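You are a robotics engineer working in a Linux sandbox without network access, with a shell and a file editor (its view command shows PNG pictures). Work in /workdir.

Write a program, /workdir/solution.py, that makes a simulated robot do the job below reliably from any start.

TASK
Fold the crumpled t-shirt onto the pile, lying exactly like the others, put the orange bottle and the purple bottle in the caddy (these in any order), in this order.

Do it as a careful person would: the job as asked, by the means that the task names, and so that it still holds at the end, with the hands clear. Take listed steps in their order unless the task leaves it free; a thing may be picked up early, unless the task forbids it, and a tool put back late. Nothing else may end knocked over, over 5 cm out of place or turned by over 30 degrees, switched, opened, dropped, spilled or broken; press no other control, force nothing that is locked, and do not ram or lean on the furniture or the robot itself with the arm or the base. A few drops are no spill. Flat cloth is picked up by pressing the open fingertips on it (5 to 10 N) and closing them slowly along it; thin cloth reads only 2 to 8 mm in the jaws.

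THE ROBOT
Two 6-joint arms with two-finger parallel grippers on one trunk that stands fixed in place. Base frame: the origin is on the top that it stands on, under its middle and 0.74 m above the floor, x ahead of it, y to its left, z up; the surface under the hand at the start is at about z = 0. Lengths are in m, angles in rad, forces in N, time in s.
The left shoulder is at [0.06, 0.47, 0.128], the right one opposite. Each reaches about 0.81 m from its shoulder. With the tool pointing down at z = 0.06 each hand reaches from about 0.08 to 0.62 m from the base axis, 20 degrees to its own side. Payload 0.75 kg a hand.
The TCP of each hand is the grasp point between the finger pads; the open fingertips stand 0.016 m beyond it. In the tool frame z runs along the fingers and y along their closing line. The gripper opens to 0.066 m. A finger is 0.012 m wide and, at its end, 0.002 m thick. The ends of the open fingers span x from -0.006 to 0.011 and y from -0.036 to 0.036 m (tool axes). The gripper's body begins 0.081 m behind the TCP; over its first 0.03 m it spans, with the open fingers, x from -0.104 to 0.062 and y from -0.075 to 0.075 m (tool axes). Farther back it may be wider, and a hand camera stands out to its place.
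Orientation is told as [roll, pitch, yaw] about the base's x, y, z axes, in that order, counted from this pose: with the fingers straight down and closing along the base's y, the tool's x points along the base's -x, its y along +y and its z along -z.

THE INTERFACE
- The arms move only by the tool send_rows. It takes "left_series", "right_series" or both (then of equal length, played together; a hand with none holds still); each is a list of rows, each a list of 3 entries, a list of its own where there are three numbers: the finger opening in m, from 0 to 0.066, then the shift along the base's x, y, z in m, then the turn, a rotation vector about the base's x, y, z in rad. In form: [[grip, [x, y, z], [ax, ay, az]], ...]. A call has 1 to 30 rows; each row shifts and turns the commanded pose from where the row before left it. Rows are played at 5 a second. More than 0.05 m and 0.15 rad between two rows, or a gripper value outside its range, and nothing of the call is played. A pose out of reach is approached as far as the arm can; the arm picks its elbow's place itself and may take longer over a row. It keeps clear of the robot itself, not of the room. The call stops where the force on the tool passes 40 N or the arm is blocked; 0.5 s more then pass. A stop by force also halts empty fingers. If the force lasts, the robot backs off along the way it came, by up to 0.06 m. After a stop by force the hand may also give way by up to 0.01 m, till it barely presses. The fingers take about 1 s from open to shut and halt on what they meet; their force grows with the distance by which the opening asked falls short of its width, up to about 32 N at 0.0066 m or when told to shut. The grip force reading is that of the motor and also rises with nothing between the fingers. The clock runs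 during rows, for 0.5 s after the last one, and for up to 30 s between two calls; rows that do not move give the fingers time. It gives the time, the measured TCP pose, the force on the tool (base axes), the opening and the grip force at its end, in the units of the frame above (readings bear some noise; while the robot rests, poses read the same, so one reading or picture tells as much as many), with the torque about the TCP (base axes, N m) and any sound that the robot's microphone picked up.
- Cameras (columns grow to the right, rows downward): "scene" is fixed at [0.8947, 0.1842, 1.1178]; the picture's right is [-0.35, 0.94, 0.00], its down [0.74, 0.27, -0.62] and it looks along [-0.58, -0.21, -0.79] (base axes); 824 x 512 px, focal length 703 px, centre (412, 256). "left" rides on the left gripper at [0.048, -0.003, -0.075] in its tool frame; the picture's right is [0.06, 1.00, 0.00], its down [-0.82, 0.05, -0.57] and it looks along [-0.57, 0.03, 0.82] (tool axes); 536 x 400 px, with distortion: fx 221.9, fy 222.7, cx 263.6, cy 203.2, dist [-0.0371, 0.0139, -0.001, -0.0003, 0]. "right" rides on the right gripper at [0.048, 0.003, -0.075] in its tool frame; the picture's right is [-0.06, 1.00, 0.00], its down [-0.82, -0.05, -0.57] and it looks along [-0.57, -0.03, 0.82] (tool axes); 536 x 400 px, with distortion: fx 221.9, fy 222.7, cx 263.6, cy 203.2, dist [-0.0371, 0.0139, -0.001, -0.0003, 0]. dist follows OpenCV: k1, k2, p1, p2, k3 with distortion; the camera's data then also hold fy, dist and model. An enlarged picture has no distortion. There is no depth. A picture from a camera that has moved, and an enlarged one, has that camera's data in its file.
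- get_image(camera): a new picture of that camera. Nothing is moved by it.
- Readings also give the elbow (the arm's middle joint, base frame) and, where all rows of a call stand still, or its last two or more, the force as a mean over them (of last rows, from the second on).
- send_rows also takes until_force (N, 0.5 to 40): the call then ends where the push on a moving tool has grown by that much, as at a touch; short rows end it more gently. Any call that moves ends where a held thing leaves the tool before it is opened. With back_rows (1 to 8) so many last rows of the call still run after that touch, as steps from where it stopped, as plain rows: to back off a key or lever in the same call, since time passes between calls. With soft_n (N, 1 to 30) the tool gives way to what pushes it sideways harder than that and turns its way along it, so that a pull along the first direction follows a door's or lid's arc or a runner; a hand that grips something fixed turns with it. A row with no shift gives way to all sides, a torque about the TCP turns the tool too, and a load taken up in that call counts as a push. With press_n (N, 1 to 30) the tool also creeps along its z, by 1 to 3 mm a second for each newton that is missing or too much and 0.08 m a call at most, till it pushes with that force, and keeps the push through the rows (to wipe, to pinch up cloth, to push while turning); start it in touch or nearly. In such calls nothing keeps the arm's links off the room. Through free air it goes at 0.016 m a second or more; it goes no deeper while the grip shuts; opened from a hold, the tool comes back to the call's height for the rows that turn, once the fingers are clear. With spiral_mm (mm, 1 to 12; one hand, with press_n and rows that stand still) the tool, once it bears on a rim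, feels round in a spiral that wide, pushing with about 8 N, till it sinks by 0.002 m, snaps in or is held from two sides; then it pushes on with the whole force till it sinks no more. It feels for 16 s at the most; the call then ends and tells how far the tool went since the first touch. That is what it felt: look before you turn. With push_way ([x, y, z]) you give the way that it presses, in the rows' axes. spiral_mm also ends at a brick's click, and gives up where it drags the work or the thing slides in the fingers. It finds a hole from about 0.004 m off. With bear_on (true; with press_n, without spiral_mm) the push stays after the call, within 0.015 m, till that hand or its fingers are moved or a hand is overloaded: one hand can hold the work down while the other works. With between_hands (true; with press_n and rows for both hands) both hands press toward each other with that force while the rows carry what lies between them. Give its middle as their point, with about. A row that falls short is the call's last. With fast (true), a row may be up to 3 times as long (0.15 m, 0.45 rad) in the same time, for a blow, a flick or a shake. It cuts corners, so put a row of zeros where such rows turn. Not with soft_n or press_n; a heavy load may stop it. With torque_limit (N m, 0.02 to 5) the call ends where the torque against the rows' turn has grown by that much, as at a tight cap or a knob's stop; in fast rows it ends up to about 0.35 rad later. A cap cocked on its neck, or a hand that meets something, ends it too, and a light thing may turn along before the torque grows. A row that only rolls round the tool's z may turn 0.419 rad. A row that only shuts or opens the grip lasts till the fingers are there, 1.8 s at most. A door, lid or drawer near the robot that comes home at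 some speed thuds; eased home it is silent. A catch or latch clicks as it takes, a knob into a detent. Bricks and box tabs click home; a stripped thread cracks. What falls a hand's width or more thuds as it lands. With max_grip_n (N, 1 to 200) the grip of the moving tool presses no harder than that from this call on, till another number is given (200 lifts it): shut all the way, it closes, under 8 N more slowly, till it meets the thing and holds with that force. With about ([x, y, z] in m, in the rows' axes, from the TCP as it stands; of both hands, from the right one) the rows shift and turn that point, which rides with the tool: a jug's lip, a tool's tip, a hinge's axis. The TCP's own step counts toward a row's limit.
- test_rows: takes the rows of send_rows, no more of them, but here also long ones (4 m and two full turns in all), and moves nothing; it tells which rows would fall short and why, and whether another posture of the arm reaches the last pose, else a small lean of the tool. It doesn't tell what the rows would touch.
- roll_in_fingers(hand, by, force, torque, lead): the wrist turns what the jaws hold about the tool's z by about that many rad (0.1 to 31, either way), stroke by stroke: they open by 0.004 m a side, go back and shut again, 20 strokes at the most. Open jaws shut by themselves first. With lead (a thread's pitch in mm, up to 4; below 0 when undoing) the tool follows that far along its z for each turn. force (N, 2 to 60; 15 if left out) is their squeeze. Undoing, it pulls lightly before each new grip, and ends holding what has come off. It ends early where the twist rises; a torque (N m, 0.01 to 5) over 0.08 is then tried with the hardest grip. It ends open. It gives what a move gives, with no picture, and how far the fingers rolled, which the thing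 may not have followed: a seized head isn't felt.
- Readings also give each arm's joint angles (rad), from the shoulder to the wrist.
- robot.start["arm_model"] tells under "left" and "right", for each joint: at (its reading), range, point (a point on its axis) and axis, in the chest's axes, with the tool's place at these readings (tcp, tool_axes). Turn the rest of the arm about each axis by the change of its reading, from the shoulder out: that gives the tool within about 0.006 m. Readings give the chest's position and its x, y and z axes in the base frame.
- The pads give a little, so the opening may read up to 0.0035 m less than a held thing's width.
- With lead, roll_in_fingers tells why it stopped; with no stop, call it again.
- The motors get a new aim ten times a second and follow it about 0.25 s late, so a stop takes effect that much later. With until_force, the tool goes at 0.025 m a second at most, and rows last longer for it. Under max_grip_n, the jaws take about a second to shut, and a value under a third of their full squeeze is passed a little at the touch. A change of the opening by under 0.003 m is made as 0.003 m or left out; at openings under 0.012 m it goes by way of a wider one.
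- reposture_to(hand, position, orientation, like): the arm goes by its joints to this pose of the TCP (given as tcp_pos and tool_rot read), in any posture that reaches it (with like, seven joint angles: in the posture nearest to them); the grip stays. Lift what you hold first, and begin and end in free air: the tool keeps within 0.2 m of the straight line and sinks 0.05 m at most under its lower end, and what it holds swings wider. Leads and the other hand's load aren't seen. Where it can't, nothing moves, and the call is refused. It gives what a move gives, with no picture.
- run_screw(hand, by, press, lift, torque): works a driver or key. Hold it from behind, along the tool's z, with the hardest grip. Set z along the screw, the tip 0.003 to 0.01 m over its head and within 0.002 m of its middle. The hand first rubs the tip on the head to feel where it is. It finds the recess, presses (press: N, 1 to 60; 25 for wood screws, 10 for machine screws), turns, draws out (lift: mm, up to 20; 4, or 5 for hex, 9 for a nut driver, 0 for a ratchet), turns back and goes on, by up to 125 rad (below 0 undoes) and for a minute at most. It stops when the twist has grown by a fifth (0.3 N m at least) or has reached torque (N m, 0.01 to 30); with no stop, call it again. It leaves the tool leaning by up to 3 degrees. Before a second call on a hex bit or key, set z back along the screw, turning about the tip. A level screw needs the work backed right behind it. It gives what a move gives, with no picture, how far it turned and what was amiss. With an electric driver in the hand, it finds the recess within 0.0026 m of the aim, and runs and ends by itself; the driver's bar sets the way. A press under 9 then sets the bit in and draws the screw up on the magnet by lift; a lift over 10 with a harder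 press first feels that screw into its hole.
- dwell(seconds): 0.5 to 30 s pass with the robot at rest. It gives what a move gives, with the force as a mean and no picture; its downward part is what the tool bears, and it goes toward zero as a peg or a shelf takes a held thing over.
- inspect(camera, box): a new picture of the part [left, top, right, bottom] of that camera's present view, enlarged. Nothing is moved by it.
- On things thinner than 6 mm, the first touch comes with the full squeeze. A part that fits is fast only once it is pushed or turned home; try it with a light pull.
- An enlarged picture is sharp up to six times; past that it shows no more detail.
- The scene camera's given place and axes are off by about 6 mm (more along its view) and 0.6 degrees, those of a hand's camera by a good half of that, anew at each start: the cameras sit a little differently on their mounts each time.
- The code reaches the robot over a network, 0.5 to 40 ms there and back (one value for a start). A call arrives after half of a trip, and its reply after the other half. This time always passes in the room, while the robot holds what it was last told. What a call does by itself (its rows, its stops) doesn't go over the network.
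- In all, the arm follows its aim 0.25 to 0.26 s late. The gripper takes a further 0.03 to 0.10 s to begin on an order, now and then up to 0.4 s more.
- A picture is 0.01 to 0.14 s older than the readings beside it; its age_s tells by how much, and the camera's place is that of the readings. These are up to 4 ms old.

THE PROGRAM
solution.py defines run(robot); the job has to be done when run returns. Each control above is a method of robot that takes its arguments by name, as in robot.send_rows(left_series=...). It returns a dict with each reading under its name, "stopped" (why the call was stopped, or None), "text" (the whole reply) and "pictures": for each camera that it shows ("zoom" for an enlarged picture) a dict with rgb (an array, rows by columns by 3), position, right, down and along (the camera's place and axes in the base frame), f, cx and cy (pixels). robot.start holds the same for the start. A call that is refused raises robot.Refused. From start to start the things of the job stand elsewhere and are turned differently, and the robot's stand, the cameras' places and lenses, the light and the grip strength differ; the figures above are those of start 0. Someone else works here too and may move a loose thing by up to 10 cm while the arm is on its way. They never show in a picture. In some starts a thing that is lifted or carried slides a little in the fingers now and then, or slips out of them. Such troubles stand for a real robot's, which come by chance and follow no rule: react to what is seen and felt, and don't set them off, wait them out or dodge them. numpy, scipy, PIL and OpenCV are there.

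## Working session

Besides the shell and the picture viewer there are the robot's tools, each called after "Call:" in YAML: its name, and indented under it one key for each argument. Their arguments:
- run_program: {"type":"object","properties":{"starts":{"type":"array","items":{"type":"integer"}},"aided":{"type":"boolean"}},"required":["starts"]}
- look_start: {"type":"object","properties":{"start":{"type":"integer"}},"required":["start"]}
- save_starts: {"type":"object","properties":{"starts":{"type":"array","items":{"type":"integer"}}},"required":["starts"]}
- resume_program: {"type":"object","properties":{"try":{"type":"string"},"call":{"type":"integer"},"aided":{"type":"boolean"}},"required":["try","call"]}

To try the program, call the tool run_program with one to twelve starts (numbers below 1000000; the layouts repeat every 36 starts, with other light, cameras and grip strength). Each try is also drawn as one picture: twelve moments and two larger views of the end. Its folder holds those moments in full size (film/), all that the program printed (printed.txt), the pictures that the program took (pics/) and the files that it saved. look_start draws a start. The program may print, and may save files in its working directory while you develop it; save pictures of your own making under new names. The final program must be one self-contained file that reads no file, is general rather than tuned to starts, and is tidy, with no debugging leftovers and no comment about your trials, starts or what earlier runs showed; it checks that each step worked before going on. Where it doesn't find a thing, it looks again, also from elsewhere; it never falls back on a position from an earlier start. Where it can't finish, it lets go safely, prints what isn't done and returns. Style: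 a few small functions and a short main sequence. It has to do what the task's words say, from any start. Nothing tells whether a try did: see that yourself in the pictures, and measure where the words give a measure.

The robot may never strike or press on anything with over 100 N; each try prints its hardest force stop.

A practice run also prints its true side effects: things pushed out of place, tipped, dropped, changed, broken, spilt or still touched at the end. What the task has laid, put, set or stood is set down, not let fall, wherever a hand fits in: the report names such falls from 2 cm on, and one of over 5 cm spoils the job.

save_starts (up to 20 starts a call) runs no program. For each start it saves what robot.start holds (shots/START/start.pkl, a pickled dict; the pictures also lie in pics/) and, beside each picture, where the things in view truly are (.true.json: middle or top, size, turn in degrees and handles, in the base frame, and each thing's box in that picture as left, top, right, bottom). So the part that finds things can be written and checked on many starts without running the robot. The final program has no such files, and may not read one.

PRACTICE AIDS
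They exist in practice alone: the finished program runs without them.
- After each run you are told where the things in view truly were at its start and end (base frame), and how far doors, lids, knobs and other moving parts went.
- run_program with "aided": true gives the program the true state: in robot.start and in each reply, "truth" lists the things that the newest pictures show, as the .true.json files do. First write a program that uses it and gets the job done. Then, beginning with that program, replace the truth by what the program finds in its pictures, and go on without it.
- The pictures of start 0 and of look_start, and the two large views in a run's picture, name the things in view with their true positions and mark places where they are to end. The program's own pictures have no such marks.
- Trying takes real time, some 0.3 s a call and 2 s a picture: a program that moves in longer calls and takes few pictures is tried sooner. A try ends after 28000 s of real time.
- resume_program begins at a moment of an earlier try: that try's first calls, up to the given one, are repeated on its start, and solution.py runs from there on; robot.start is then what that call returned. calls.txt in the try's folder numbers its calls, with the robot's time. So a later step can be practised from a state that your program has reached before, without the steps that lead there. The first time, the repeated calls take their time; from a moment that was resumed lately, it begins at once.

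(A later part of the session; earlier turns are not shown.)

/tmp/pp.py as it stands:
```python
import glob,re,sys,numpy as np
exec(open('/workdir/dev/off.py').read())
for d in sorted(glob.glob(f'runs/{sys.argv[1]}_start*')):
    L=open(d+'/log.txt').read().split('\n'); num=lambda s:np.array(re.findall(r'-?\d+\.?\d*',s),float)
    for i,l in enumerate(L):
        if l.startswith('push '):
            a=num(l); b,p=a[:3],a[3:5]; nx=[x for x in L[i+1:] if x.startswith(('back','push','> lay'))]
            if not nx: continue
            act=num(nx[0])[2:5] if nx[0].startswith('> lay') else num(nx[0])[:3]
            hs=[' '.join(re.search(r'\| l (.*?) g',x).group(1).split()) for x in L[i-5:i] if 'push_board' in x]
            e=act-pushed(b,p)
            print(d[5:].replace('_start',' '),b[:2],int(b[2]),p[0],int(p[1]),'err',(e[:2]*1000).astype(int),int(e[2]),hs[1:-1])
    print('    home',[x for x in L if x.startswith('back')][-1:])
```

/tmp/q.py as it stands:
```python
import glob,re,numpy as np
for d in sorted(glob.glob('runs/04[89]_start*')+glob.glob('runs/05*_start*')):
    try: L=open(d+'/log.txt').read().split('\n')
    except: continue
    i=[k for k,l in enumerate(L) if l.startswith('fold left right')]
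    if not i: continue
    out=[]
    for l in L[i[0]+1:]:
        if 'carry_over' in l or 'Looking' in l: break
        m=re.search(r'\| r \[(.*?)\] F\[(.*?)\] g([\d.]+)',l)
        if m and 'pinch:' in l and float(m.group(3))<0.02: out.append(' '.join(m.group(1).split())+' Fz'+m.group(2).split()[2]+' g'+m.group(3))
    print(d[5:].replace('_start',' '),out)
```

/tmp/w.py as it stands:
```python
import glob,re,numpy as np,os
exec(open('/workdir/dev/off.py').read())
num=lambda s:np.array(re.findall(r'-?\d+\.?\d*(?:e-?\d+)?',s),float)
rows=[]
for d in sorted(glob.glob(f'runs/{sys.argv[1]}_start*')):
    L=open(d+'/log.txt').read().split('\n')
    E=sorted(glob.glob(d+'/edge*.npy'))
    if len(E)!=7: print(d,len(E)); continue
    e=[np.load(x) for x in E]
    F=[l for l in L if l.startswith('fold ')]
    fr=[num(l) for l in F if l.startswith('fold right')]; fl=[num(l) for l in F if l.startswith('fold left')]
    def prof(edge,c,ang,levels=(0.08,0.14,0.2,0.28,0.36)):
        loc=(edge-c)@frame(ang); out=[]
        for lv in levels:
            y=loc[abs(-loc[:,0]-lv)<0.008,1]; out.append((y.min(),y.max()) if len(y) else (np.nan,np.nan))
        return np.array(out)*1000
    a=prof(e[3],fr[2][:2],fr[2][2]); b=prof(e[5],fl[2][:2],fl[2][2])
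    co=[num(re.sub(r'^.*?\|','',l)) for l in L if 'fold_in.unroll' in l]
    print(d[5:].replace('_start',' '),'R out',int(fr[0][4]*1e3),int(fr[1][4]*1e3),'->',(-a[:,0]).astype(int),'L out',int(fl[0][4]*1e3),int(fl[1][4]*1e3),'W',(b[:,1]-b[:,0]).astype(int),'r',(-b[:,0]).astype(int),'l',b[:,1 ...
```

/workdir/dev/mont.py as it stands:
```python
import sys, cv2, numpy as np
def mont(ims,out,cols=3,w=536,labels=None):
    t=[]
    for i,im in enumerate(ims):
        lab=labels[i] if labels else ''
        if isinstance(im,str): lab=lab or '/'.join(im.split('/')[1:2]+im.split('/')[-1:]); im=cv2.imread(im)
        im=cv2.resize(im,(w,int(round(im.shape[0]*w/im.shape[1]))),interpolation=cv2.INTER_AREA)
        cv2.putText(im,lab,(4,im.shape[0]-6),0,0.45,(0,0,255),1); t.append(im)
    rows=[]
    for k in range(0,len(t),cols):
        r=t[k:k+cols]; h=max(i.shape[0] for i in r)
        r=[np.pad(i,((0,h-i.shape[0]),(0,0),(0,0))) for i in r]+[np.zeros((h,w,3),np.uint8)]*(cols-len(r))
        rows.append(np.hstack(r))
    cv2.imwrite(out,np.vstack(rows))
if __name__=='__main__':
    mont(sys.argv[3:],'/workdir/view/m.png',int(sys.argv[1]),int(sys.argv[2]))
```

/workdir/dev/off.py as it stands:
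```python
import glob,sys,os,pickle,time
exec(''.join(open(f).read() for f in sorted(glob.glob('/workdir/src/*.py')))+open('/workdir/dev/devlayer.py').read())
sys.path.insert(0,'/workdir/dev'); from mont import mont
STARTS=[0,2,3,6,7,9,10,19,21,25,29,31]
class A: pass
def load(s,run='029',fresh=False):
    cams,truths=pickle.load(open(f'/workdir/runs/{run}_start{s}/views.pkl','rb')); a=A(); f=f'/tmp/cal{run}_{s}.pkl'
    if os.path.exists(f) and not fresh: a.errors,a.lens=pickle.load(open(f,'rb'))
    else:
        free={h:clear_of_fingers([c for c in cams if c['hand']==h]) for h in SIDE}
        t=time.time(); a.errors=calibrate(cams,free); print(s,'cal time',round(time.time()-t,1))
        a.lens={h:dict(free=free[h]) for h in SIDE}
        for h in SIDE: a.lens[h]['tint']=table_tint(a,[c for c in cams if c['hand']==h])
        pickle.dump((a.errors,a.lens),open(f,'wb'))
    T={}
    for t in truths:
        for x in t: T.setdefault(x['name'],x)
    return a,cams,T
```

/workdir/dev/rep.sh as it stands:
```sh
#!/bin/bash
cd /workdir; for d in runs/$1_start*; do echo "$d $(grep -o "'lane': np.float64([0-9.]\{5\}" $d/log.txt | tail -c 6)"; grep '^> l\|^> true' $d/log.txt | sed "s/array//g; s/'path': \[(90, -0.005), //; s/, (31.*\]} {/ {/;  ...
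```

Call:
run_program:
  starts: [180,211,213,215,249,197,205,209,192,184,187,199]
  aided: true

```text
start 180: the program ran to its end; ended at 340 s after 215 calls; force stops 0; side effects: none; picture: runs/053_start180/film.png
truly, at the start (base frame, m): painting t-shirt middle [0.289, 0.098, 0.032], its own corners (two of the hem, then the upper outer ends) [[0.367, 0.082, 0.001], [0.295, 0.093, 0.001], [0.267, 0.207, 0.001], [0.322, 0.009, 0.001]], the middle of its top edge [0.213, 0.142, 0.005], 21% lying open; orange bottle middle [0.415, -0.182, 0.044], turned 152.0 degrees; paint caddy top [0.241, -0.174, 0.004], turned 84.0 degrees; purple bottle middle [0.416, -0.314, 0.044], turned -143.0 degrees; caddy middle [0.241, -0.174, 0.02], turned 84.0 degrees
truly, at the end (base frame, m): painting t-shirt middle [0.392, 0.563, 0.066], its own corners (two of the hem, then the upper outer ends) [[0.319, 0.502, 0.053], [0.297, 0.619, 0.055], [0.359, 0.553, 0.064], [0.389, 0.519, 0.067]], the middle of its top edge [0.272, 0.558, 0.051], 29% lying open; orange bottle middle [0.245, -0.145, 0.048], turned -143.0 degrees; paint caddy top [0.242, -0.174, 0.004], turned 84.0 degrees; purple bottle middle [0.24, -0.202, 0.048], turned -79.0 degrees; folded t-shirt middle [0.364, 0.566, 0.039], turned 90.0 degrees; caddy middle [0.242, -0.174, 0.02], turned 84.0 degrees; folded t-shirt middle [0.356, 0.565, 0.018], turned 88.0 degrees; shirt board middle [0.36, 0.563, 0.004], turned 89.0 degrees

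start 211: the program ran to its end; ended at 336 s after 216 calls; force stops 0; side effects: none; picture: runs/053_start211/film.png
truly, at the start (base frame, m): painting t-shirt middle [0.299, 0.202, 0.032], its own corners (two of the hem, then the upper outer ends) [[0.375, 0.177, 0.001], [0.304, 0.197, 0.001], [0.29, 0.313, 0.001], [0.322, 0.11, 0.001]], the middle of its top edge [0.229, 0.255, 0.005], 21% lying open; orange bottle middle [0.412, -0.141, 0.044], turned -180.0 degrees; paint caddy top [0.279, -0.194, 0.004], turned -103.0 degrees; purple bottle middle [0.432, -0.292, 0.044], turned 49.0 degrees; caddy middle [0.279, -0.194, 0.02], turned -103.0 degrees
truly, at the end (base frame, m): painting t-shirt middle [0.386, 0.539, 0.067], its own corners (two of the hem, then the upper outer ends) [[0.303, 0.512, 0.052], [0.336, 0.627, 0.051], [0.35, 0.551, 0.06], [0.36, 0.502, 0.068]], the middle of its top edge [0.269, 0.595, 0.051], 30% lying open; orange bottle middle [0.286, -0.165, 0.048], turned -123.0 degrees; purple bottle middle [0.274, -0.218, 0.048], turned 107.0 degrees; caddy middle [0.279, -0.194, 0.02], turned -103.0 degrees; folded t-shirt middle [0.369, 0.548, 0.039], turned 64.0 degrees; folded t-shirt middle [0.363, 0.544, 0.018], turned 63.0 degrees; shirt board middle [0.364, 0.547, 0.004], turned 64.0 degrees

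start 213: the program ran to its end; ended at 366 s after 231 calls; force stops 0; side effects: none; picture: runs/053_start213/film.png
truly, at the start (base frame, m): painting t-shirt middle [0.276, 0.149, 0.032], its own corners (two of the hem, then the upper outer ends) [[0.35, 0.119, 0.001], [0.28, 0.143, 0.001], [0.273, 0.26, 0.001], [0.293, 0.056, 0.001]], the middle of its top edge [0.209, 0.205, 0.005], 21% lying open; orange bottle middle [0.411, -0.157, 0.044], turned 93.0 degrees; paint caddy top [0.259, -0.178, 0.004], turned 111.0 degrees; purple bottle middle [0.379, -0.256, 0.044], turned 118.0 degrees; caddy middle [0.259, -0.178, 0.02], turned 111.0 degrees
truly, at the end (base frame, m): painting t-shirt middle [0.368, 0.513, 0.065], its own corners (two of the hem, then the upper outer ends) [[0.302, 0.453, 0.059], [0.285, 0.564, 0.051], [0.337, 0.492, 0.073], [0.355, 0.456, 0.063]], the middle of its top edge [0.244, 0.5, 0.051], 29% lying open; orange bottle middle [0.268, -0.203, 0.048], turned -176.0 degrees; paint caddy top [0.259, -0.178, 0.004], turned 111.0 degrees; purple bottle middle [0.247, -0.149, 0.048], turned -101.0 degrees; folded t-shirt middle [0.34, 0.526, 0.039], turned 97.0 degrees; folded t-shirt middle [0.331, 0.518, 0.018], turned 96.0 degrees; caddy middle [0.259, -0.178, 0.02], turned 111.0 degrees; shirt board middle [0.337, 0.522, 0.004], turned 96.0 degrees

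start 215: the program ran to its end; ended at 349 s after 238 calls; force stops 1, the hardest at 40 N; side effects: none; picture: runs/053_start215/film.png
truly, at the start (base frame, m): painting t-shirt middle [0.272, 0.078, 0.032], its own corners (two of the hem, then the upper outer ends) [[0.346, 0.049, 0.001], [0.276, 0.072, 0.001], [0.267, 0.189, 0.001], [0.29, -0.015, 0.001]], the middle of its top edge [0.204, 0.133, 0.005], 21% lying open; orange bottle middle [0.442, -0.201, 0.044], turned 10.0 degrees; paint caddy top [0.246, -0.19, 0.004], turned 72.0 degrees; purple bottle middle [0.364, -0.306, 0.044], turned 168.0 degrees; caddy middle [0.246, -0.19, 0.02], turned 72.0 degrees
truly, at the end (base frame, m): painting t-shirt middle [0.342, 0.564, 0.067], its own corners (two of the hem, then the upper outer ends) [[0.298, 0.515, 0.055], [0.273, 0.611, 0.057], [0.294, 0.566, 0.052], [0.309, 0.532, 0.074]], the middle of its top edge [0.223, 0.608, 0.049], 29% lying open; orange bottle middle [0.236, -0.213, 0.048], turned 62.0 degrees; paint caddy top [0.246, -0.19, 0.004], turned 72.0 degrees; purple bottle middle [0.253, -0.162, 0.048], turned -80.0 degrees; folded t-shirt middle [0.331, 0.569, 0.039], turned 75.0 degrees; caddy middle [0.246, -0.19, 0.02], turned 72.0 degrees; folded t-shirt middle [0.324, 0.571, 0.018], turned 74.0 degrees; shirt board middle [0.325, 0.564, 0.004], turned 75.0 degrees
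Looking again: a move was cut short (stopped in row 27 (left hand): the force on the tool passed its limit at 40 N (the readings are from after the stop); the commanded pose is now the measured one)
Looking again: a move was cut short (stopped in row 8 (right hand): the held thing left the tool; the commanded pose is now the measured one)

start 249: the program ran to its end; ended at 333 s after 216 calls; force stops 0; side effects: none; picture: runs/053_start249/film.png
truly, at the start (base frame, m): painting t-shirt middle [0.276, 0.149, 0.032], its own corners (two of the hem, then the upper outer ends) [[0.35, 0.119, 0.001], [0.28, 0.143, 0.001], [0.273, 0.26, 0.001], [0.293, 0.056, 0.001]], the middle of its top edge [0.209, 0.205, 0.005], 21% lying open; orange bottle middle [0.411, -0.157, 0.044], turned 93.0 degrees; paint caddy top [0.259, -0.178, 0.004], turned 111.0 degrees; purple bottle middle [0.379, -0.256, 0.044], turned 118.0 degrees; caddy middle [0.259, -0.178, 0.02], turned 111.0 degrees
truly, at the end (base frame, m): painting t-shirt middle [0.365, 0.519, 0.068], its own corners (two of the hem, then the upper outer ends) [[0.314, 0.459, 0.051], [0.276, 0.566, 0.051], [0.328, 0.494, 0.063], [0.377, 0.462, 0.085]], the middle of its top edge [0.246, 0.509, 0.051], 29% lying open; orange bottle middle [0.268, -0.201, 0.048], turned -176.0 degrees; paint caddy top [0.259, -0.178, 0.004], turned 111.0 degrees; purple bottle middle [0.248, -0.149, 0.048], turned -101.0 degrees; folded t-shirt middle [0.341, 0.527, 0.039], turned 95.0 degrees; folded t-shirt middle [0.331, 0.521, 0.018], turned 94.0 degrees; caddy middle [0.259, -0.178, 0.02], turned 111.0 degrees; shirt board middle [0.337, 0.524, 0.004], turned 94.0 degrees

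start 197: the program ran to its end; ended at 359 s after 250 calls; force stops 0; side effects: none; picture: runs/053_start197/film.png
truly, at the start (base frame, m): painting t-shirt middle [0.232, 0.045, 0.032], its own corners (two of the hem, then the upper outer ends) [[0.308, 0.021, 0.001], [0.237, 0.04, 0.001], [0.221, 0.156, 0.001], [0.257, -0.046, 0.001]], the middle of its top edge [0.161, 0.096, 0.005], 21% lying open; orange bottle middle [0.369, -0.221, 0.044], turned 26.0 degrees; paint caddy top [0.236, -0.239, 0.004], turned 76.0 degrees; purple bottle middle [0.33, -0.324, 0.044], turned -83.0 degrees; folded t-shirt middle [0.335, 0.479, 0.039], turned 108.0 degrees; folded t-shirt middle [0.328, 0.472, 0.018], turned 106.0 degrees; caddy middle [0.236, -0.239, 0.02], turned 76.0 degrees; shirt board middle [0.333, 0.475, 0.004], turned 107.0 degrees
truly, at the end (base frame, m): painting t-shirt middle [0.366, 0.495, 0.068], its own corners (two of the hem, then the upper outer ends) [[0.312, 0.433, 0.053], [0.292, 0.512, 0.057], [0.304, 0.508, 0.058], [0.331, 0.495, 0.083]], the middle of its top edge [0.246, 0.46, 0.051], 28% lying open; orange bottle middle [0.229, -0.267, 0.048], turned 120.0 degrees; paint caddy top [0.236, -0.239, 0.004], turned 76.0 degrees; purple bottle middle [0.244, -0.211, 0.048], turned 12.0 degrees; folded t-shirt middle [0.342, 0.485, 0.039], turned 107.0 degrees; folded t-shirt middle [0.334, 0.478, 0.018], turned 106.0 degrees; caddy middle [0.236, -0.239, 0.02], turned 76.0 degrees; shirt board middle [0.339, 0.48, 0.004], turned 106.0 degrees
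Looking again: a move was cut short (stopped in row 5 (right hand): the held thing left the tool; the commanded pose is now the measured one)
Looking again: a move was cut short (stopped in row 6 (right hand): the held thing left the tool; the commanded pose is now the measured one)

start 205: the program ran to its end; ended at 358 s after 232 calls; force stops 0; side effects: none; picture: runs/053_start205/film.png
truly, at the start (base frame, m): painting t-shirt middle [0.14, 0.128, 0.032], its own corners (two of the hem, then the upper outer ends) [[0.212, 0.161, 0.001], [0.147, 0.128, 0.001], [0.058, 0.203, 0.001], [0.219, 0.076, 0.001]], the middle of its top edge [0.053, 0.119, 0.005], 20% lying open; orange bottle middle [0.336, -0.13, 0.044], turned -177.0 degrees; paint caddy top [0.132, -0.25, 0.004], turned 97.0 degrees; purple bottle middle [0.28, -0.255, 0.044], turned 136.0 degrees; caddy middle [0.132, -0.25, 0.02], turned 97.0 degrees
truly, at the end (base frame, m): painting t-shirt middle [0.34, 0.545, 0.062], its own corners (two of the hem, then the upper outer ends) [[0.281, 0.469, 0.055], [0.259, 0.607, 0.064], [0.263, 0.583, 0.058], [0.314, 0.5, 0.053]], the middle of its top edge [0.211, 0.537, 0.051], 32% lying open; orange bottle middle [0.137, -0.275, 0.048], turned -101.0 degrees; paint caddy top [0.132, -0.25, 0.004], turned 97.0 degrees; purple bottle middle [0.13, -0.222, 0.048], turned -148.0 degrees; folded t-shirt middle [0.308, 0.544, 0.039], turned 97.0 degrees; folded t-shirt middle [0.298, 0.536, 0.018], turned 96.0 degrees; shirt board middle [0.304, 0.54, 0.004], turned 97.0 degrees; caddy middle [0.132, -0.25, 0.02], turned 97.0 degrees

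start 209: the program ran to its end; ended at 339 s after 230 calls; force stops 0; side effects: none; picture: runs/053_start209/film.png
truly, at the start (base frame, m): painting t-shirt middle [0.237, 0.206, 0.032], its own corners (two of the hem, then the upper outer ends) [[0.312, 0.235, 0.001], [0.245, 0.205, 0.001], [0.159, 0.285, 0.001], [0.314, 0.15, 0.001]], the middle of its top edge [0.15, 0.202, 0.005], 21% lying open; orange bottle middle [0.407, -0.131, 0.044], turned 167.0 degrees; paint caddy top [0.223, -0.268, 0.004], turned 37.0 degrees; purple bottle middle [0.384, -0.272, 0.044], turned 92.0 degrees; caddy middle [0.223, -0.268, 0.02], turned 37.0 degrees
truly, at the end (base frame, m): painting t-shirt middle [0.34, 0.556, 0.067], its own corners (two of the hem, then the upper outer ends) [[0.283, 0.505, 0.051], [0.266, 0.589, 0.054], [0.303, 0.587, 0.065], [0.274, 0.525, 0.065]], the middle of its top edge [0.216, 0.552, 0.051], 28% lying open; orange bottle middle [0.245, -0.25, 0.048], turned -176.0 degrees; paint caddy top [0.223, -0.268, 0.004], turned 37.0 degrees; purple bottle middle [0.198, -0.285, 0.048], turned 108.0 degrees; caddy middle [0.223, -0.268, 0.02], turned 37.0 degrees; folded t-shirt middle [0.314, 0.557, 0.039], turned 94.0 degrees; folded t-shirt middle [0.304, 0.552, 0.018], turned 92.0 degrees; shirt board middle [0.31, 0.553, 0.004], turned 93.0 degrees

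start 192: the program ran to its end; ended at 379 s after 243 calls; force stops 0; side effects: none; picture: runs/053_start192/film.png
truly, at the start (base frame, m): painting t-shirt middle [0.255, 0.171, 0.032], its own corners (two of the hem, then the upper outer ends) [[0.329, 0.141, 0.001], [0.259, 0.165, 0.001], [0.251, 0.282, 0.001], [0.272, 0.078, 0.001]], the middle of its top edge [0.188, 0.227, 0.005], 21% lying open; orange bottle middle [0.401, -0.253, 0.044], turned 137.0 degrees; paint caddy top [0.192, -0.233, 0.004], turned 114.0 degrees; purple bottle middle [0.333, -0.363, 0.044], turned -151.0 degrees; folded t-shirt middle [0.333, 0.493, 0.039], turned 93.0 degrees; folded t-shirt middle [0.323, 0.489, 0.018], turned 91.0 degrees; shirt board middle [0.329, 0.49, 0.004], turned 92.0 degrees; caddy middle [0.192, -0.233, 0.02], turned 114.0 degrees
truly, at the end (base frame, m): painting t-shirt middle [0.346, 0.5, 0.065], its own corners (two of the hem, then the upper outer ends) [[0.29, 0.446, 0.053], [0.278, 0.539, 0.055], [0.295, 0.515, 0.064], [0.302, 0.484, 0.064]], the middle of its top edge [0.217, 0.488, 0.048], 30% lying open; orange bottle middle [0.196, -0.253, 0.048], turned -129.0 degrees; paint caddy top [0.192, -0.233, 0.004], turned 114.0 degrees; purple bottle middle [0.171, -0.201, 0.048], turned -59.0 degrees; folded t-shirt middle [0.334, 0.498, 0.039], turned 94.0 degrees; folded t-shirt middle [0.324, 0.493, 0.018], turned 92.0 degrees; shirt board middle [0.33, 0.495, 0.004], turned 93.0 degrees; caddy middle [0.192, -0.233, 0.02], turned 114.0 degrees
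Looking again: the cloth can't be pinched up

start 184: the program ran to its end; ended at 320 s after 213 calls; force stops 0; side effects: none; picture: runs/053_start184/film.png
truly, at the start (base frame, m): painting t-shirt middle [0.283, 0.006, 0.032], its own corners (two of the hem, then the upper outer ends) [[0.362, 0.019, 0.001], [0.29, 0.003, 0.001], [0.223, 0.099, 0.001], [0.347, -0.065, 0.001]], the middle of its top edge [0.197, 0.019, 0.005], 20% lying open; orange bottle middle [0.37, -0.307, 0.044], turned -54.0 degrees; paint caddy top [0.257, -0.357, 0.004], turned 74.0 degrees; purple bottle middle [0.434, -0.386, 0.044], turned -46.0 degrees; folded t-shirt middle [0.324, 0.429, 0.039], turned 78.0 degrees; folded t-shirt middle [0.317, 0.433, 0.018], turned 76.0 degrees; shirt board middle [0.32, 0.428, 0.004], turned 77.0 degrees; caddy middle [0.257, -0.357, 0.02], turned 74.0 degrees
truly, at the end (base frame, m): painting t-shirt middle [0.349, 0.428, 0.065], its own corners (two of the hem, then the upper outer ends) [[0.264, 0.389, 0.051], [0.294, 0.485, 0.06], [0.28, 0.455, 0.051], [0.338, 0.392, 0.065]], the middle of its top edge [0.227, 0.455, 0.051], 29% lying open; orange bottle middle [0.248, -0.384, 0.048], turned 11.0 degrees; paint caddy top [0.257, -0.357, 0.004], turned 74.0 degrees; purple bottle middle [0.264, -0.326, 0.048], turned 10.0 degrees; folded t-shirt middle [0.323, 0.433, 0.039], turned 78.0 degrees; folded t-shirt middle [0.316, 0.437, 0.018], turned 76.0 degrees; caddy middle [0.257, -0.357, 0.02], turned 74.0 degrees; shirt board middle [0.318, 0.43, 0.004], turned 77.0 degrees

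start 187: the program ran to its end; ended at 375 s after 247 calls; force stops 0; side effects: none; picture: runs/053_start187/film.png
truly, at the start (base frame, m): painting t-shirt middle [0.246, 0.173, 0.032], its own corners (two of the hem, then the upper outer ends) [[0.326, 0.173, 0.001], [0.253, 0.169, 0.001], [0.203, 0.275, 0.001], [0.297, 0.093, 0.001]], the middle of its top edge [0.164, 0.201, 0.005], 21% lying open; orange bottle middle [0.402, -0.144, 0.044], turned -3.0 degrees; paint caddy top [0.252, -0.222, 0.004], turned 96.0 degrees; purple bottle middle [0.437, -0.265, 0.044], turned 177.0 degrees; caddy middle [0.252, -0.222, 0.02], turned 96.0 degrees
truly, at the end (base frame, m): painting t-shirt middle [0.386, 0.551, 0.065], its own corners (two of the hem, then the upper outer ends) [[0.34, 0.48, 0.054], [0.294, 0.588, 0.057], [0.345, 0.551, 0.069], [0.369, 0.522, 0.066]], the middle of its top edge [0.262, 0.532, 0.051], 31% lying open; orange bottle middle [0.249, -0.195, 0.048], turned 62.0 degrees; paint caddy top [0.252, -0.222, 0.004], turned 96.0 degrees; purple bottle middle [0.255, -0.249, 0.048], turned -107.0 degrees; caddy middle [0.252, -0.222, 0.02], turned 96.0 degrees; folded t-shirt middle [0.361, 0.552, 0.039], turned 98.0 degrees; folded t-shirt middle [0.352, 0.543, 0.018], turned 97.0 degrees; shirt board middle [0.358, 0.548, 0.004], turned 98.0 degrees

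start 199: the program ran to its end; ended at 346 s after 231 calls; force stops 0; side effects: none; picture: runs/053_start199/film.png
truly, at the start (base frame, m): painting t-shirt middle [0.249, 0.207, 0.032], its own corners (two of the hem, then the upper outer ends) [[0.328, 0.196, 0.001], [0.255, 0.203, 0.001], [0.221, 0.315, 0.001], [0.288, 0.121, 0.001]], the middle of its top edge [0.171, 0.246, 0.005], 21% lying open; orange bottle middle [0.404, -0.176, 0.044], turned 72.0 degrees; paint caddy top [0.255, -0.255, 0.004], turned 85.0 degrees; purple bottle middle [0.358, -0.305, 0.044], turned -131.0 degrees; caddy middle [0.255, -0.255, 0.02], turned 85.0 degrees
truly, at the end (base frame, m): painting t-shirt middle [0.412, 0.517, 0.063], its own corners (two of the hem, then the upper outer ends) [[0.341, 0.478, 0.051], [0.35, 0.589, 0.054], [0.382, 0.518, 0.055], [0.357, 0.548, 0.066]], the middle of its top edge [0.3, 0.557, 0.051], 31% lying open; orange bottle middle [0.252, -0.28, 0.048], turned 139.0 degrees; paint caddy top [0.255, -0.255, 0.004], turned 85.0 degrees; purple bottle middle [0.255, -0.225, 0.048], turned -34.0 degrees; caddy middle [0.255, -0.255, 0.02], turned 85.0 degrees; folded t-shirt middle [0.4, 0.521, 0.039], turned 75.0 degrees; folded t-shirt middle [0.393, 0.523, 0.018], turned 73.0 degrees; shirt board middle [0.396, 0.519, 0.004], turned 74.0 degrees
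```

```bash
cd /workdir; dev/rep.sh 053; python3 dev/mont.py 4 380 runs/053_start*/laid*.png; sed -i "s/glob.glob('runs\/051_start\*')+glob.glob('runs\/052_start\*')/glob.glob(f'runs\/{sys.argv[1]}_start*')/" /tmp/w.py; python3 /tmp/w.py 053; python3 /tmp/q.py | grep '^053'
```

```text
runs/053_start180 0.073
> lay 0 0.07400000000000008 [ 0.321 0.283 -15.461] [-0.112 -0.094 0.112 0.094] [0.072 0.002]
> true corners [[-87, 92], [-72, -93], [113, 91], [122, -83]] neck [-93, -7] hem [[-45, -63, 53], [-68, 54, 55]] top 0.09 open 0.29
> laid [ 0.001 -0.001 0.411] [-0.118 -0.099 0.133 0.1 ] [0.067 0.005]
runs/053_start184 
> lay 1 0.08200000000000009 [ 0.284 0.254 -11.963] [-0.111 -0.093 0.111 0.093] [0.071 0.002]
> true corners [[-87, 89], [-80, -87], [111, 83], [120, -91]] neck [-98, 1] hem [[-48, -56, 51], [-38, 45, 60]] top 0.09 open 0.29
> laid [ 0.002 -0.002 0.861] [-0.117 -0.093 0.126 0.1 ] [0.056 0.005]
runs/053_start187 
> lay 1 0.08400000000000009 [ 0.347 0.252 -13.5 ] [-0.112 -0.094 0.112 0.094] [0.072 0.002]
> true corners [[-86, 103], [-81, -104], [106, 90], [120, -90]] neck [-101, -5] hem [[-32, -68, 54], [-61, 46, 57]] top 0.094 open 0.32
> laid [ 0.001 -0.002 0.396] [-0.119 -0.107 0.135 0.107] [0.056 0.001]
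runs/053_start192 
> lay 0 0.08000000000000008 [ 0.291 0.281 -21.03 ] [-0.111 -0.092 0.111 0.092] [0.071 0.002]
> true corners [[-103, -92], [-88, 91], [103, 92], [108, -81]] neck [-117, 0] hem [[-48, -48, 53], [-54, 45, 56]] top 0.092 open 0.3
> laid [ 0.003 -0.004 0.357] [-0.121 -0.097 0.11 0.103] [ 0.04 -0. ]
runs/053_start197 
> lay 0 0.07400000000000008 [ 0.343 0.25 -13.943] [-0.112 -0.093 0.112 0.093] [0.072 0.002]
> true corners [[-95, 87], [-71, -88], [118, -80], [118, 78]] neck [-99, 5] hem [[-44, -40, 53], [-39, 41, 56]] top 0.094 open 0.28
> laid [ 0.001 -0.003 0.257] [-0.117 -0.092 0.132 0.096] [0.057 0.008]
runs/053_start199 
> lay 1 0.08300000000000009 [ 0.319 0.249 -12.161] [-0.112 -0.093 0.112 0.093] [0.072 0.003]
> true corners [[-92, -99], [-86, 107], [103, -95], [110, 91]] neck [-105, 9] hem [[-46, -57, 51], [-64, 54, 54]] top 0.087 open 0.31
> laid [ 0.003 -0.001 0.966] [-0.118 -0.106 0.115 0.108] [0.049 0.002]
runs/053_start205 
> lay 0 0.08600000000000009 [ 0.291 0.251 -11.673] [-0.111 -0.093 0.111 0.093] [0.071 0.001]
> true corners [[-86, 100], [-74, -102], [116, 91], [122, -100]] neck [-97, 5] hem [[-35, -71, 55], [-40, 69, 64]] top 0.091 open 0.32
> laid [ 0.003 -0.003 0.39 ] [-0.116 -0.104 0.134 0.102] [ 0.056 -0.002]
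runs/053_start209 
> lay 0 0.07100000000000008 [ 0.293 0.236 -8.931] [-0.111 -0.093 0.111 0.093] [0.071 0.002]
> true corners [[-92, 89], [-77, -92], [112, 81], [114, -90]] neck [-98, 1] hem [[-33, -50, 51], [-45, 35, 54]] top 0.091 open 0.28
> laid [ 0.002 -0.003 0.104] [-0.116 -0.094 0.129 0.097] [0.062 0.005]
runs/053_start211 0.072
> lay 0 0.07800000000000008 [ 0.279 0.249 -3.435] [-0.11 -0.092 0.11 0.092] [0.071 0.001]
> true corners [[-103, 90], [-80, -95], [101, 88], [121, -77]] neck [-111, -1] hem [[-45, -60, 52], [-65, 57, 51]] top 0.093 open 0.29
> laid [ 0.002 -0.004 -0.167] [-0.123 -0.099 0.127 0.096] [0.055 0.003]
runs/053_start213 0.077
> lay 0 0.07600000000000008 [ 0.319 0.282 -12.546] [-0.112 -0.093 0.112 0.093] [0.072 0.003]
> true corners [[-81, -108], [-77, 66], [102, 88], [118, -100]] neck [-97, -14] hem [[-46, -67, 60], [-50, 45, 51]] top 0.096 open 0.29
> laid [ 0.002 -0.003 0.017] [-0.117 -0.107 0.126 0.09 ] [ 0.056 -0.008]
runs/053_start215 0.059
> lay 0 0.07400000000000008 [0.297 0.282 1.777] [-0.11 -0.093 0.11 0.093] [0.073 0.001]
> true corners [[-123, -45], [-101, 99], [94, 83], [117, -71]] neck [-114, 9] hem [[-17, -60, 55], [-67, 24, 57]] top 0.101 open 0.29
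> laid [0.007 0. 3.36 ] [-0.123 -0.096 0.128 0.099] [0.048 0.015]
runs/053_start249 0.079
> lay 0 0.07800000000000008 [ 0.319 0.284 -12.814] [-0.113 -0.093 0.113 0.093] [0.072 0.002]
> true corners [[-82, -97], [-81, 85], [107, 82], [115, -93]] neck [-97, -9] hem [[-33, -65, 51], [-63, 44, 51]] top 0.1 open 0.29
> laid [ 0.001 -0.002 -0.061] [-0.117 -0.105 0.129 0.095] [ 0.059 -0.002]
053 180 R out 182 155 -> [101  96  96  97  97] L out 233 158 W [197 189 185 180 172] r [97 90 86 82 79] l [99 98 99 98 93]
runs/053_start184 8
runs/053_start187 8
runs/053_start192 9
053 197 R out 217 153 -> [99 93 92 92 87] L out 192 158 W [191 186 182 178 172] r [96 90 85 79 75] l [94 95 97 99 97]
runs/053_start199 8
053 205 R out 190 149 -> [110 104 107 107 106] L out 175 148 W [204 202 204 204 194] r [103 102 103 101 100] l [100  99 101 102  93]
053 209 R out 180 155 -> [96 91 92 87 88] L out 206 159 W [184 180 177 167 162] r [89 85 82 71 70] l [94 94 95 96 92]
053 211 R out 180 149 -> [ 92  89  94  97 100] L out 230 148 W [186 184 186 188 182] r [94 91 91 91 90] l [91 93 94 96 92]
runs/053_start213 8
053 215 R out 189 152 -> [101  93  88  96  97] L out 239 159 W [193 187 179 179 178] r [99 90 80 77 73] l [ 93  96  98 101 105]
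053 249 R out 175 148 -> [95 91 91 91 85] L out 240 150 W [194 190 186 186 174] r [97 92 88 90 82] l [97 98 97 95 91]
053 180 ['134 173 3 Fz7 g0.002']
053 192 ['145 152 1 Fz7 g0.0']
053 197 ['140 145 7 Fz10 g0.0021']
053 205 ['146 152 4 Fz10 g0.002']
053 209 ['141 137 0 Fz9 g0.002']
053 211 ['145 167 2 Fz10 g0.0019']
053 213 ['138 159 0 Fz8 g0.0019']
053 215 ['141 158 2 Fz10 g0.0018']
053 249 ['148 165 -3 Fz10 g0.0021']
```

View /workdir/view/m.png

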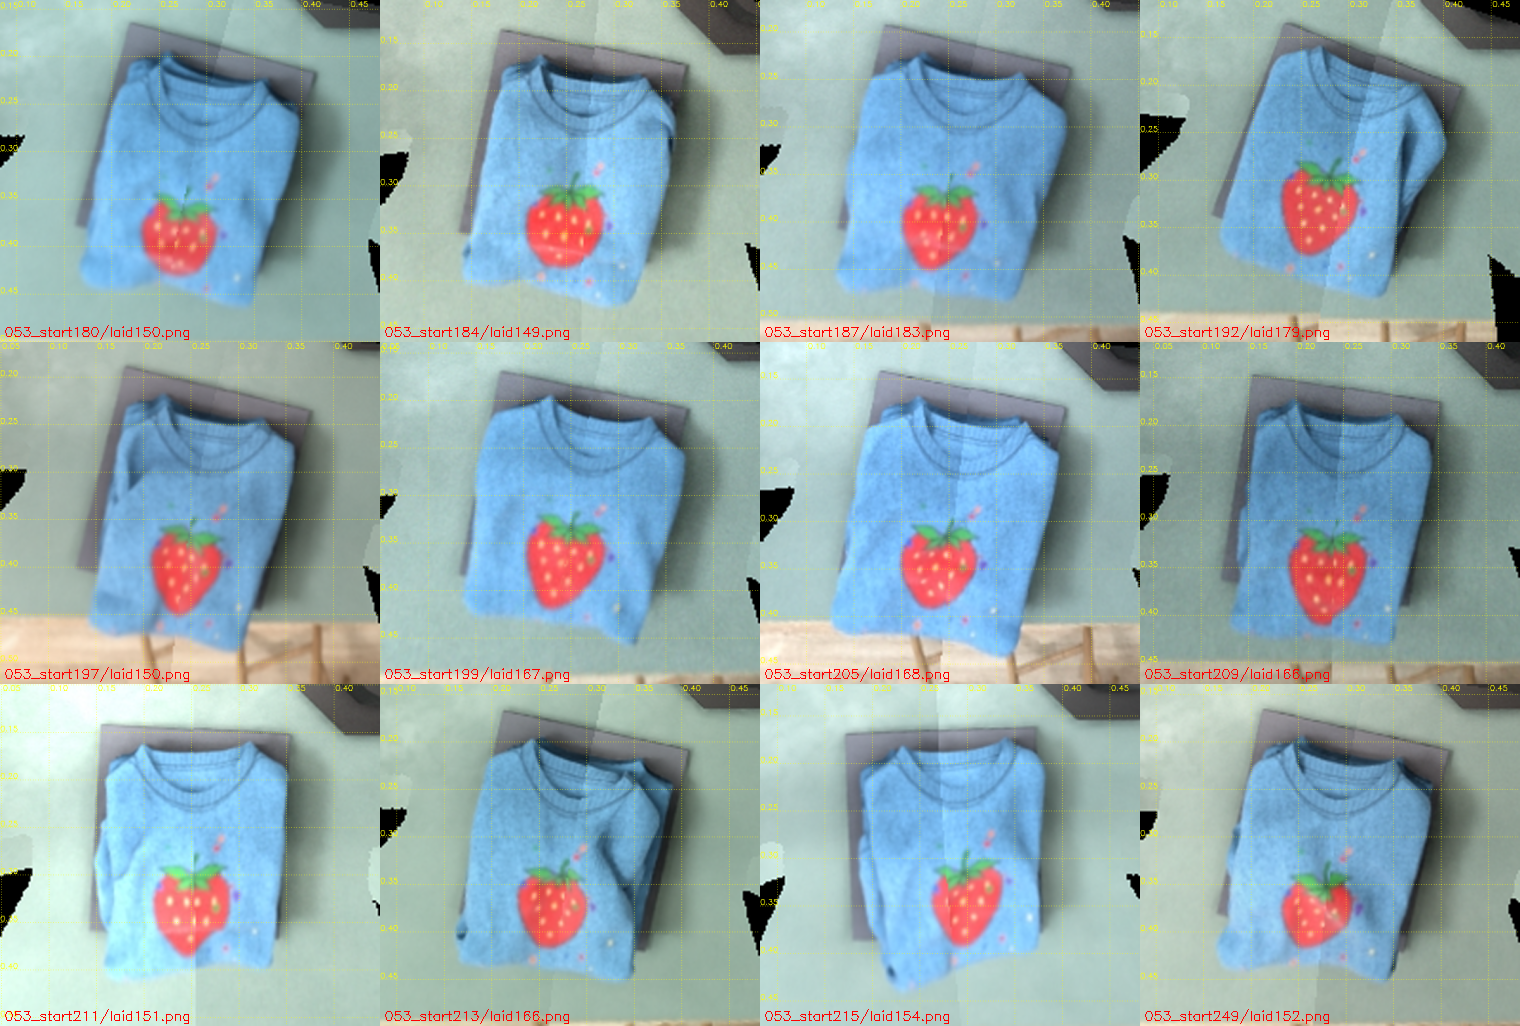

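```bash
cd /workdir; grep -B5 -A7 'Looking again: a move was cut short (stopped in row 27' runs/053_start215/log.txt | cut -c1-190; python3 /tmp/pp.py 053 | grep -v home; echo; grep '^fold\|^flat\|carry_over\|pinch:' runs/053_start213/log.txt | cut -c1-170 | sed -n 4,40p; ls runs/053_start215 runs/053_start215/film; python3 dev/mont.py 4 380 $(ls runs/053_start213/top*.png | tail -n 6) $(ls runs/053_start192/top*.png | tail -n 6)
```

```text
[126] find_board.look:425 t=183.8 w=1450 | l [210 495 315] F[1 1 2] g0.066 
[128] find_board.look:425 t=185.3 w=1452 | l [202 646 307] F[-2 -3 -4] g0.066 
[130] fetch_pile.push_board:616 t=191.4 w=1460 | l [334 692  19] F[0 1 1] g0.066 
[131] fetch_pile.push_board:617 t=192.3 w=1461 | l [332 691   3] F[1 0 2] g0.066 
[132] fetch_pile.push_board:618 t=198.2 w=1470 | l [281 406   3] F[-2 -5  6] g0.066 {'stopped': 'stopped in row 27 (left hand): the force on the tool passed its limit at 40 N (the readings a
Looking again: a move was cut short (stopped in row 27 (left hand): the force on the tool passed its limit at 40 N (the readings are from after the stop); the commanded pose is now the measu
[133] __exit__.trying:210 t=199.7 w=1472 | l [281 407   3] F[-2 -5  4] g0.066 | r [ 282 -297  252] F[2 1 1] g0.0655 {'stops so far': '1, the hardest at 40 N'}
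[134] trying.let_go:200 t=200.5 w=1473 | l [281 407   3] F[-2 -5  3] g0.066 | r [ 282 -297  252] F[2 1 1] g0.0655 {'stops so far': '1, the hardest at 40 N'}
[135] let_go.rise:186 t=201.8 w=1474 | l [283 412 165] F[ 1  0 -2] g0.066 {'stops so far': '1, the hardest at 40 N'}
push [  0.32    0.56  -11.676] [-0.338 16.   ] [0.299 0.224 4.324]
[136] find_board.look:425 t=205.1 w=1478 | l [182 205 313] F[-1  4 -5] g0.066 {'stops so far': '1, the hardest at 40 N'}
[138] find_board.look:425 t=206.7 w=1481 | l [174 349 314] F[ 2 -2  2] g0.066 {'stops so far': '1, the hardest at 40 N'}
[140] lift_by_fold.pinch:854 t=211.2 w=1492 | l [314  83  18] F[1 0 2] g0.0439 | r [324 -69  23] F[1 0 2] g0.0451 {'stops so far': '1, the hardest at 40 N'}
053 180 [0.36  0.555] 0 -0.277 -14 err [-1  2] 0 ['[377 684 3] F[1 0 5]', '[366 379 4] F[3 1 6]']
053 180 [0.321 0.281] -15 0.278 14 err [13 10] 0 ['[303 153 3] F[1 0 2]', '[374 448 2] F[ 4 -2 7]']
053 184 [0.324 0.428] -13 -0.177 2 err [-2 -1] 0 ['[352 555 3] F[1 1 3]', '[305 358 3] F[4 1 6]']
053 184 [0.286 0.252] -11 0.178 -2 err [0 5] 0 ['[258 126 4] F[ 0 -1 2]', '[297 322 1] F[ 2 -4 7]']
053 187 [0.357 0.543] 9 -0.292 -22 err [0 0] 0 ['[358 675 4] F[0 0 6]', '[389 351 4] F[-4 0 3]']
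053 187 [0.348 0.251] -13 0.293 22 err [21  9] 0 ['[339 123 2] F[-4 6 4]', '[398 436 2] F[ 3 -3 7]']
053 192 [0.326 0.489] 1 -0.212 -22 err [0 1] 0 ['[354 620 4] F[1 0 2]', '[357 368 3] F[2 2 4]']
053 192 [0.294 0.276] -20 0.213 24 err [6 8] 0 ['[278 143 3] F[ 0 -1 3]', '[365 380 0] F[ 4 -4 6]']
053 197 [0.336 0.476] 16 -0.227 -30 err [0 0] 0 ['[336 613 3] F[0 0 2]', '[403 343 4] F[-4 2 6]']
053 197 [0.344 0.247] -13 0.228 30 err [13 13] 1 ['[351 112 2] F[-2 2 2]', '[407 381 1] F[ 4 -3 6]']
053 199 [0.384 0.518] -15 -0.277 4 err [0 0] 0 ['[415 643 5] F[0 0 2]', '[337 353 0] F[3 1 9]']
053 199 [0.322 0.248] -11 0.278 -4 err [3 1] 0 ['[290 124 1] F[-2 5 0]', '[355 409 -2] F[ 1 -6 10]']
053 205 [0.303 0.534] 7 -0.282 -18 err [-3 -1] 0 ['[307 666 5] F[0 0 1]', '[331 353 4] F[-4 3 9]']
053 205 [0.294 0.249] -11 0.288 18 err [10  8] 1 ['[286 119 3] F[0 0 2]', '[337 431 1] F[ 4 -3 6]']
053 209 [0.298 0.547] 7 -0.312 -16 err [0 0] 0 ['[297 678 3] F[0 1 6]', '[322 338 3] F[-2 1 10]']
053 209 [0.294 0.233] -8 0.313 12 err [5 5] 0 ['[286 104 4] F[ 0 -1 2]', '[328 438 0] F[ 4 -2 7]']
053 211 [0.359 0.544] -24 -0.302 22 err [-8 -1] 0 ['[394 672 4] F[0 1 3]', '[274 356 3] F[2 2 9]']
053 211 [0.281 0.245] -3 0.308 -22 err [3 3] 0 ['[251 119 2] F[-1 1 2]', '[296 453 0] F[ 1 -3 6]']
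053 213 [0.33  0.517] 5 -0.237 -18 err [3 1] 0 ['[343 646 4] F[0 0 2]', '[360 380 2] F[0 2 5]']
053 213 [0.321 0.28 ] -12 0.238 20 err [13  6] -1 ['[318 148 3] F[ 0 -1 1]', '[370 413 0] F[ 4 -3 5]']
053 215 [0.32 0.56] -11 -0.338 16 err [-1 59] -2 []
053 215 [0.304 0.283] 5 0.278 -20 err [-6  6] 0 ['[294 153 2] F[0 2 1]', '[282 459 1] F[ 2 -3 8]']
053 249 [0.333 0.517] 5 -0.237 -18 err [1 3] 0 ['[345 648 3] F[0 1 2]', '[362 380 1] F[1 1 4]']
053 249 [0.321 0.282] -12 0.238 18 err [7 7] 0 ['[314 151 3] F[1 1 1]', '[368 413 -1] F[ 3 -2 4]']

flat? {'left': array([0.178, 0.302]), 'right': array([0.156, 0.018])} [0.456 0.11 ] 0.314 0.285
[61] hang_by_hem.pinch:854 t=78.5 w=594 | l [190 294  20] F[0 0 2] g0.0416 | r [171  22  17] F[-1  1  2] g0.0403 
[62] hang_by_hem.pinch:855 t=79.6 w=614 | l [191 297   3] F[0 0 3] g0.0416 | r [169  25   4] F[0 1 2] g0.0403 
[63] hang_by_hem.pinch:856 t=85.8 w=742 | l [192 294   2] F[ 0 -2  8] g0.0027 | r [169  29  -1] F[1 4 9] g0.0036 
flat? {'left': array([0.084, 0.196]), 'right': array([ 0.078, -0.076])} [0.516 0.068] 0.451 0.272
[75] hang_by_hem.pinch:854 t=109.2 w=955 | l [100 187  22] F[-1  0  2] g0.0391 | r [ 89 -73  20] F[0 1 0] g0.0389 
[76] hang_by_hem.pinch:855 t=110.5 w=966 | l [ 97 190   5] F[ 1  0 11] g0.0386 | r [ 93 -69   3] F[0 1 2] g0.0389 
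[77] hang_by_hem.pinch:856 t=112.5 w=985 | l [ 97 189   5] F[ 1 -2 10] g0.0036 | r [ 93 -64  -1] F[ 0  4 10] g0.0023 
flat? {'left': array([0.096, 0.224]), 'right': array([ 0.092, -0.068])} [0.529 0.092] 0.453 0.292
fold right right [0.529 0.092] 1.638447418289833 0.125 0.18251654372183762
fold right left [0.529 0.092] 1.638447418289833 0.372 0.15161108253756944
[89] fold_in.pinch:854 t=136.1 w=1114 | l [163 -70  15] F[ 1 -1  2] g0.0357 | r [410 -94  20] F[0 1 1] g0.0357 
[90] fold_in.pinch:855 t=137.0 w=1118 | l [163 -72   7] F[ 1 -4 11] g0.0359 | r [409 -94   3] F[1 1 1] g0.0357 
[91] fold_in.pinch:856 t=138.7 w=1130 | l [163 -71   7] F[-1  2  7] g0.0023 | r [410 -90   1] F[ 1  2 10] g0.0023 
[92] fold_in.carry_over:881 t=141.7 w=1152 | l [157  34  11] F[ 1 -6  0] g0.0021 | r [403  36  18] F[-3 -5  0] g0.0021 
fold right right [0.52  0.083] 0.46853040461222495 0.372 0.09202022150478849
fold right right [0.52  0.083] 0.46853040461222495 0.125 0.08003197278284825
fold right right [0.52  0.083] 0.46853040461222495 0.372 0.09202022150478849
fold right right [0.52  0.083] 0.46853040461222495 0.125 0.08003197278284825
fold left left [0.518 0.018] 2.6086349188301834 0.125 0.2356659782847076
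fold left right [0.518 0.018] 2.6086349188301834 0.372 0.15515006371043155
[113] fold_in.pinch:854 t=173.3 w=1282 | l [383 248  20] F[0 0 2] g0.0351 | r [139 155  16] F[-1  2  1] g0.0355 
[114] fold_in.pinch:855 t=174.4 w=1289 | l [383 248   3] F[1 0 2] g0.0351 | r [137 157   2] F[0 3 7] g0.0355 
[115] fold_in.pinch:856 t=176.8 w=1308 | l [383 245   2] F[-1  0  6] g0.0021 | r [138 159   0] F[0 4 8] g0.0019 
[116] fold_in.carry_over:881 t=180.9 w=1372 | l [392  13  21] F[-4  6  0] g0.0021 | r [145  41   8] F[2 8 0] g0.0019 
fold left left [0.518 0.025] 3.5429964708606465 0.372 0.09434354359742533
fold left left [0.518 0.025] 3.5429964708606465 0.125 0.09509165199172002
fold left left [0.518 0.025] 3.5429964708606465 0.372 0.09434354359742533
fold left left [0.518 0.025] 3.5429964708606465 0.125 0.09509165199172002
[127] halve.pinch:854 t=193.1 w=1418 | l [113  76  24] F[0 0 2] g0.0403 | r [112 -60  22] F[0 1 2] g0.0405 
[128] halve.pinch:855 t=194.7 w=1428 | l [110  71  10] F[0 2 8] g0.0395 | r [111 -60   5] F[ 1 -2  1] g0.0405 
[129] halve.pinch:856 t=197.4 w=1449 | l [111  70  10] F[0 2 8] g0.0059 | r [113 -55   4] F[ 2 -1  8] g0.004 
[130] halve.carry_over:881 t=201.8 w=1491 | l [453  95  22] F[-5  4  2] g0.0057 | r [466 -39  20] F[-5 -4  2] g0.0038 
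[152] lift_by_fold.pinch:854 t=237.0 w=1578 | l [328 111  20] F[1 0 2] g0.0456 | r [324 -45  23] F[1 1 2] g0.0441 
[153] lift_by_fold.pinch:855 t=237.9 w=1588 | l [331 111  11] F[0 0 2] g0.0454 | r [326 -44   8] F[-2 -4  3] g0.0441 
[154] lift_by_fold.pinch:856 t=239.8 w=1610 | l [334 109   8] F[-1  2  9] g0.0061 | r [331 -42   7] F[-1 -2  8] g0.0057 
runs/053_start215:
calls.txt
edge046.npy
edge060.npy
edge074.npy
edge088.npy
edge098.npy
edge112.npy
edge124.npy
film
film.png
laid154.pkl
laid154.png
log.txt
pics
printed.txt
solution.py
st
top046.png
top060.png
top074.png
top088.png
top098.png
top112.png
top124.png
views.pkl

runs/053_start215/film:
00_0s.png
01_18s.png
02_53s.png
03_75s.png
04_98s.png
05_117s.png
06_148s.png
07_175s.png
08_211s.png
09_251s.png
10_314s.png
11_349s.png
```

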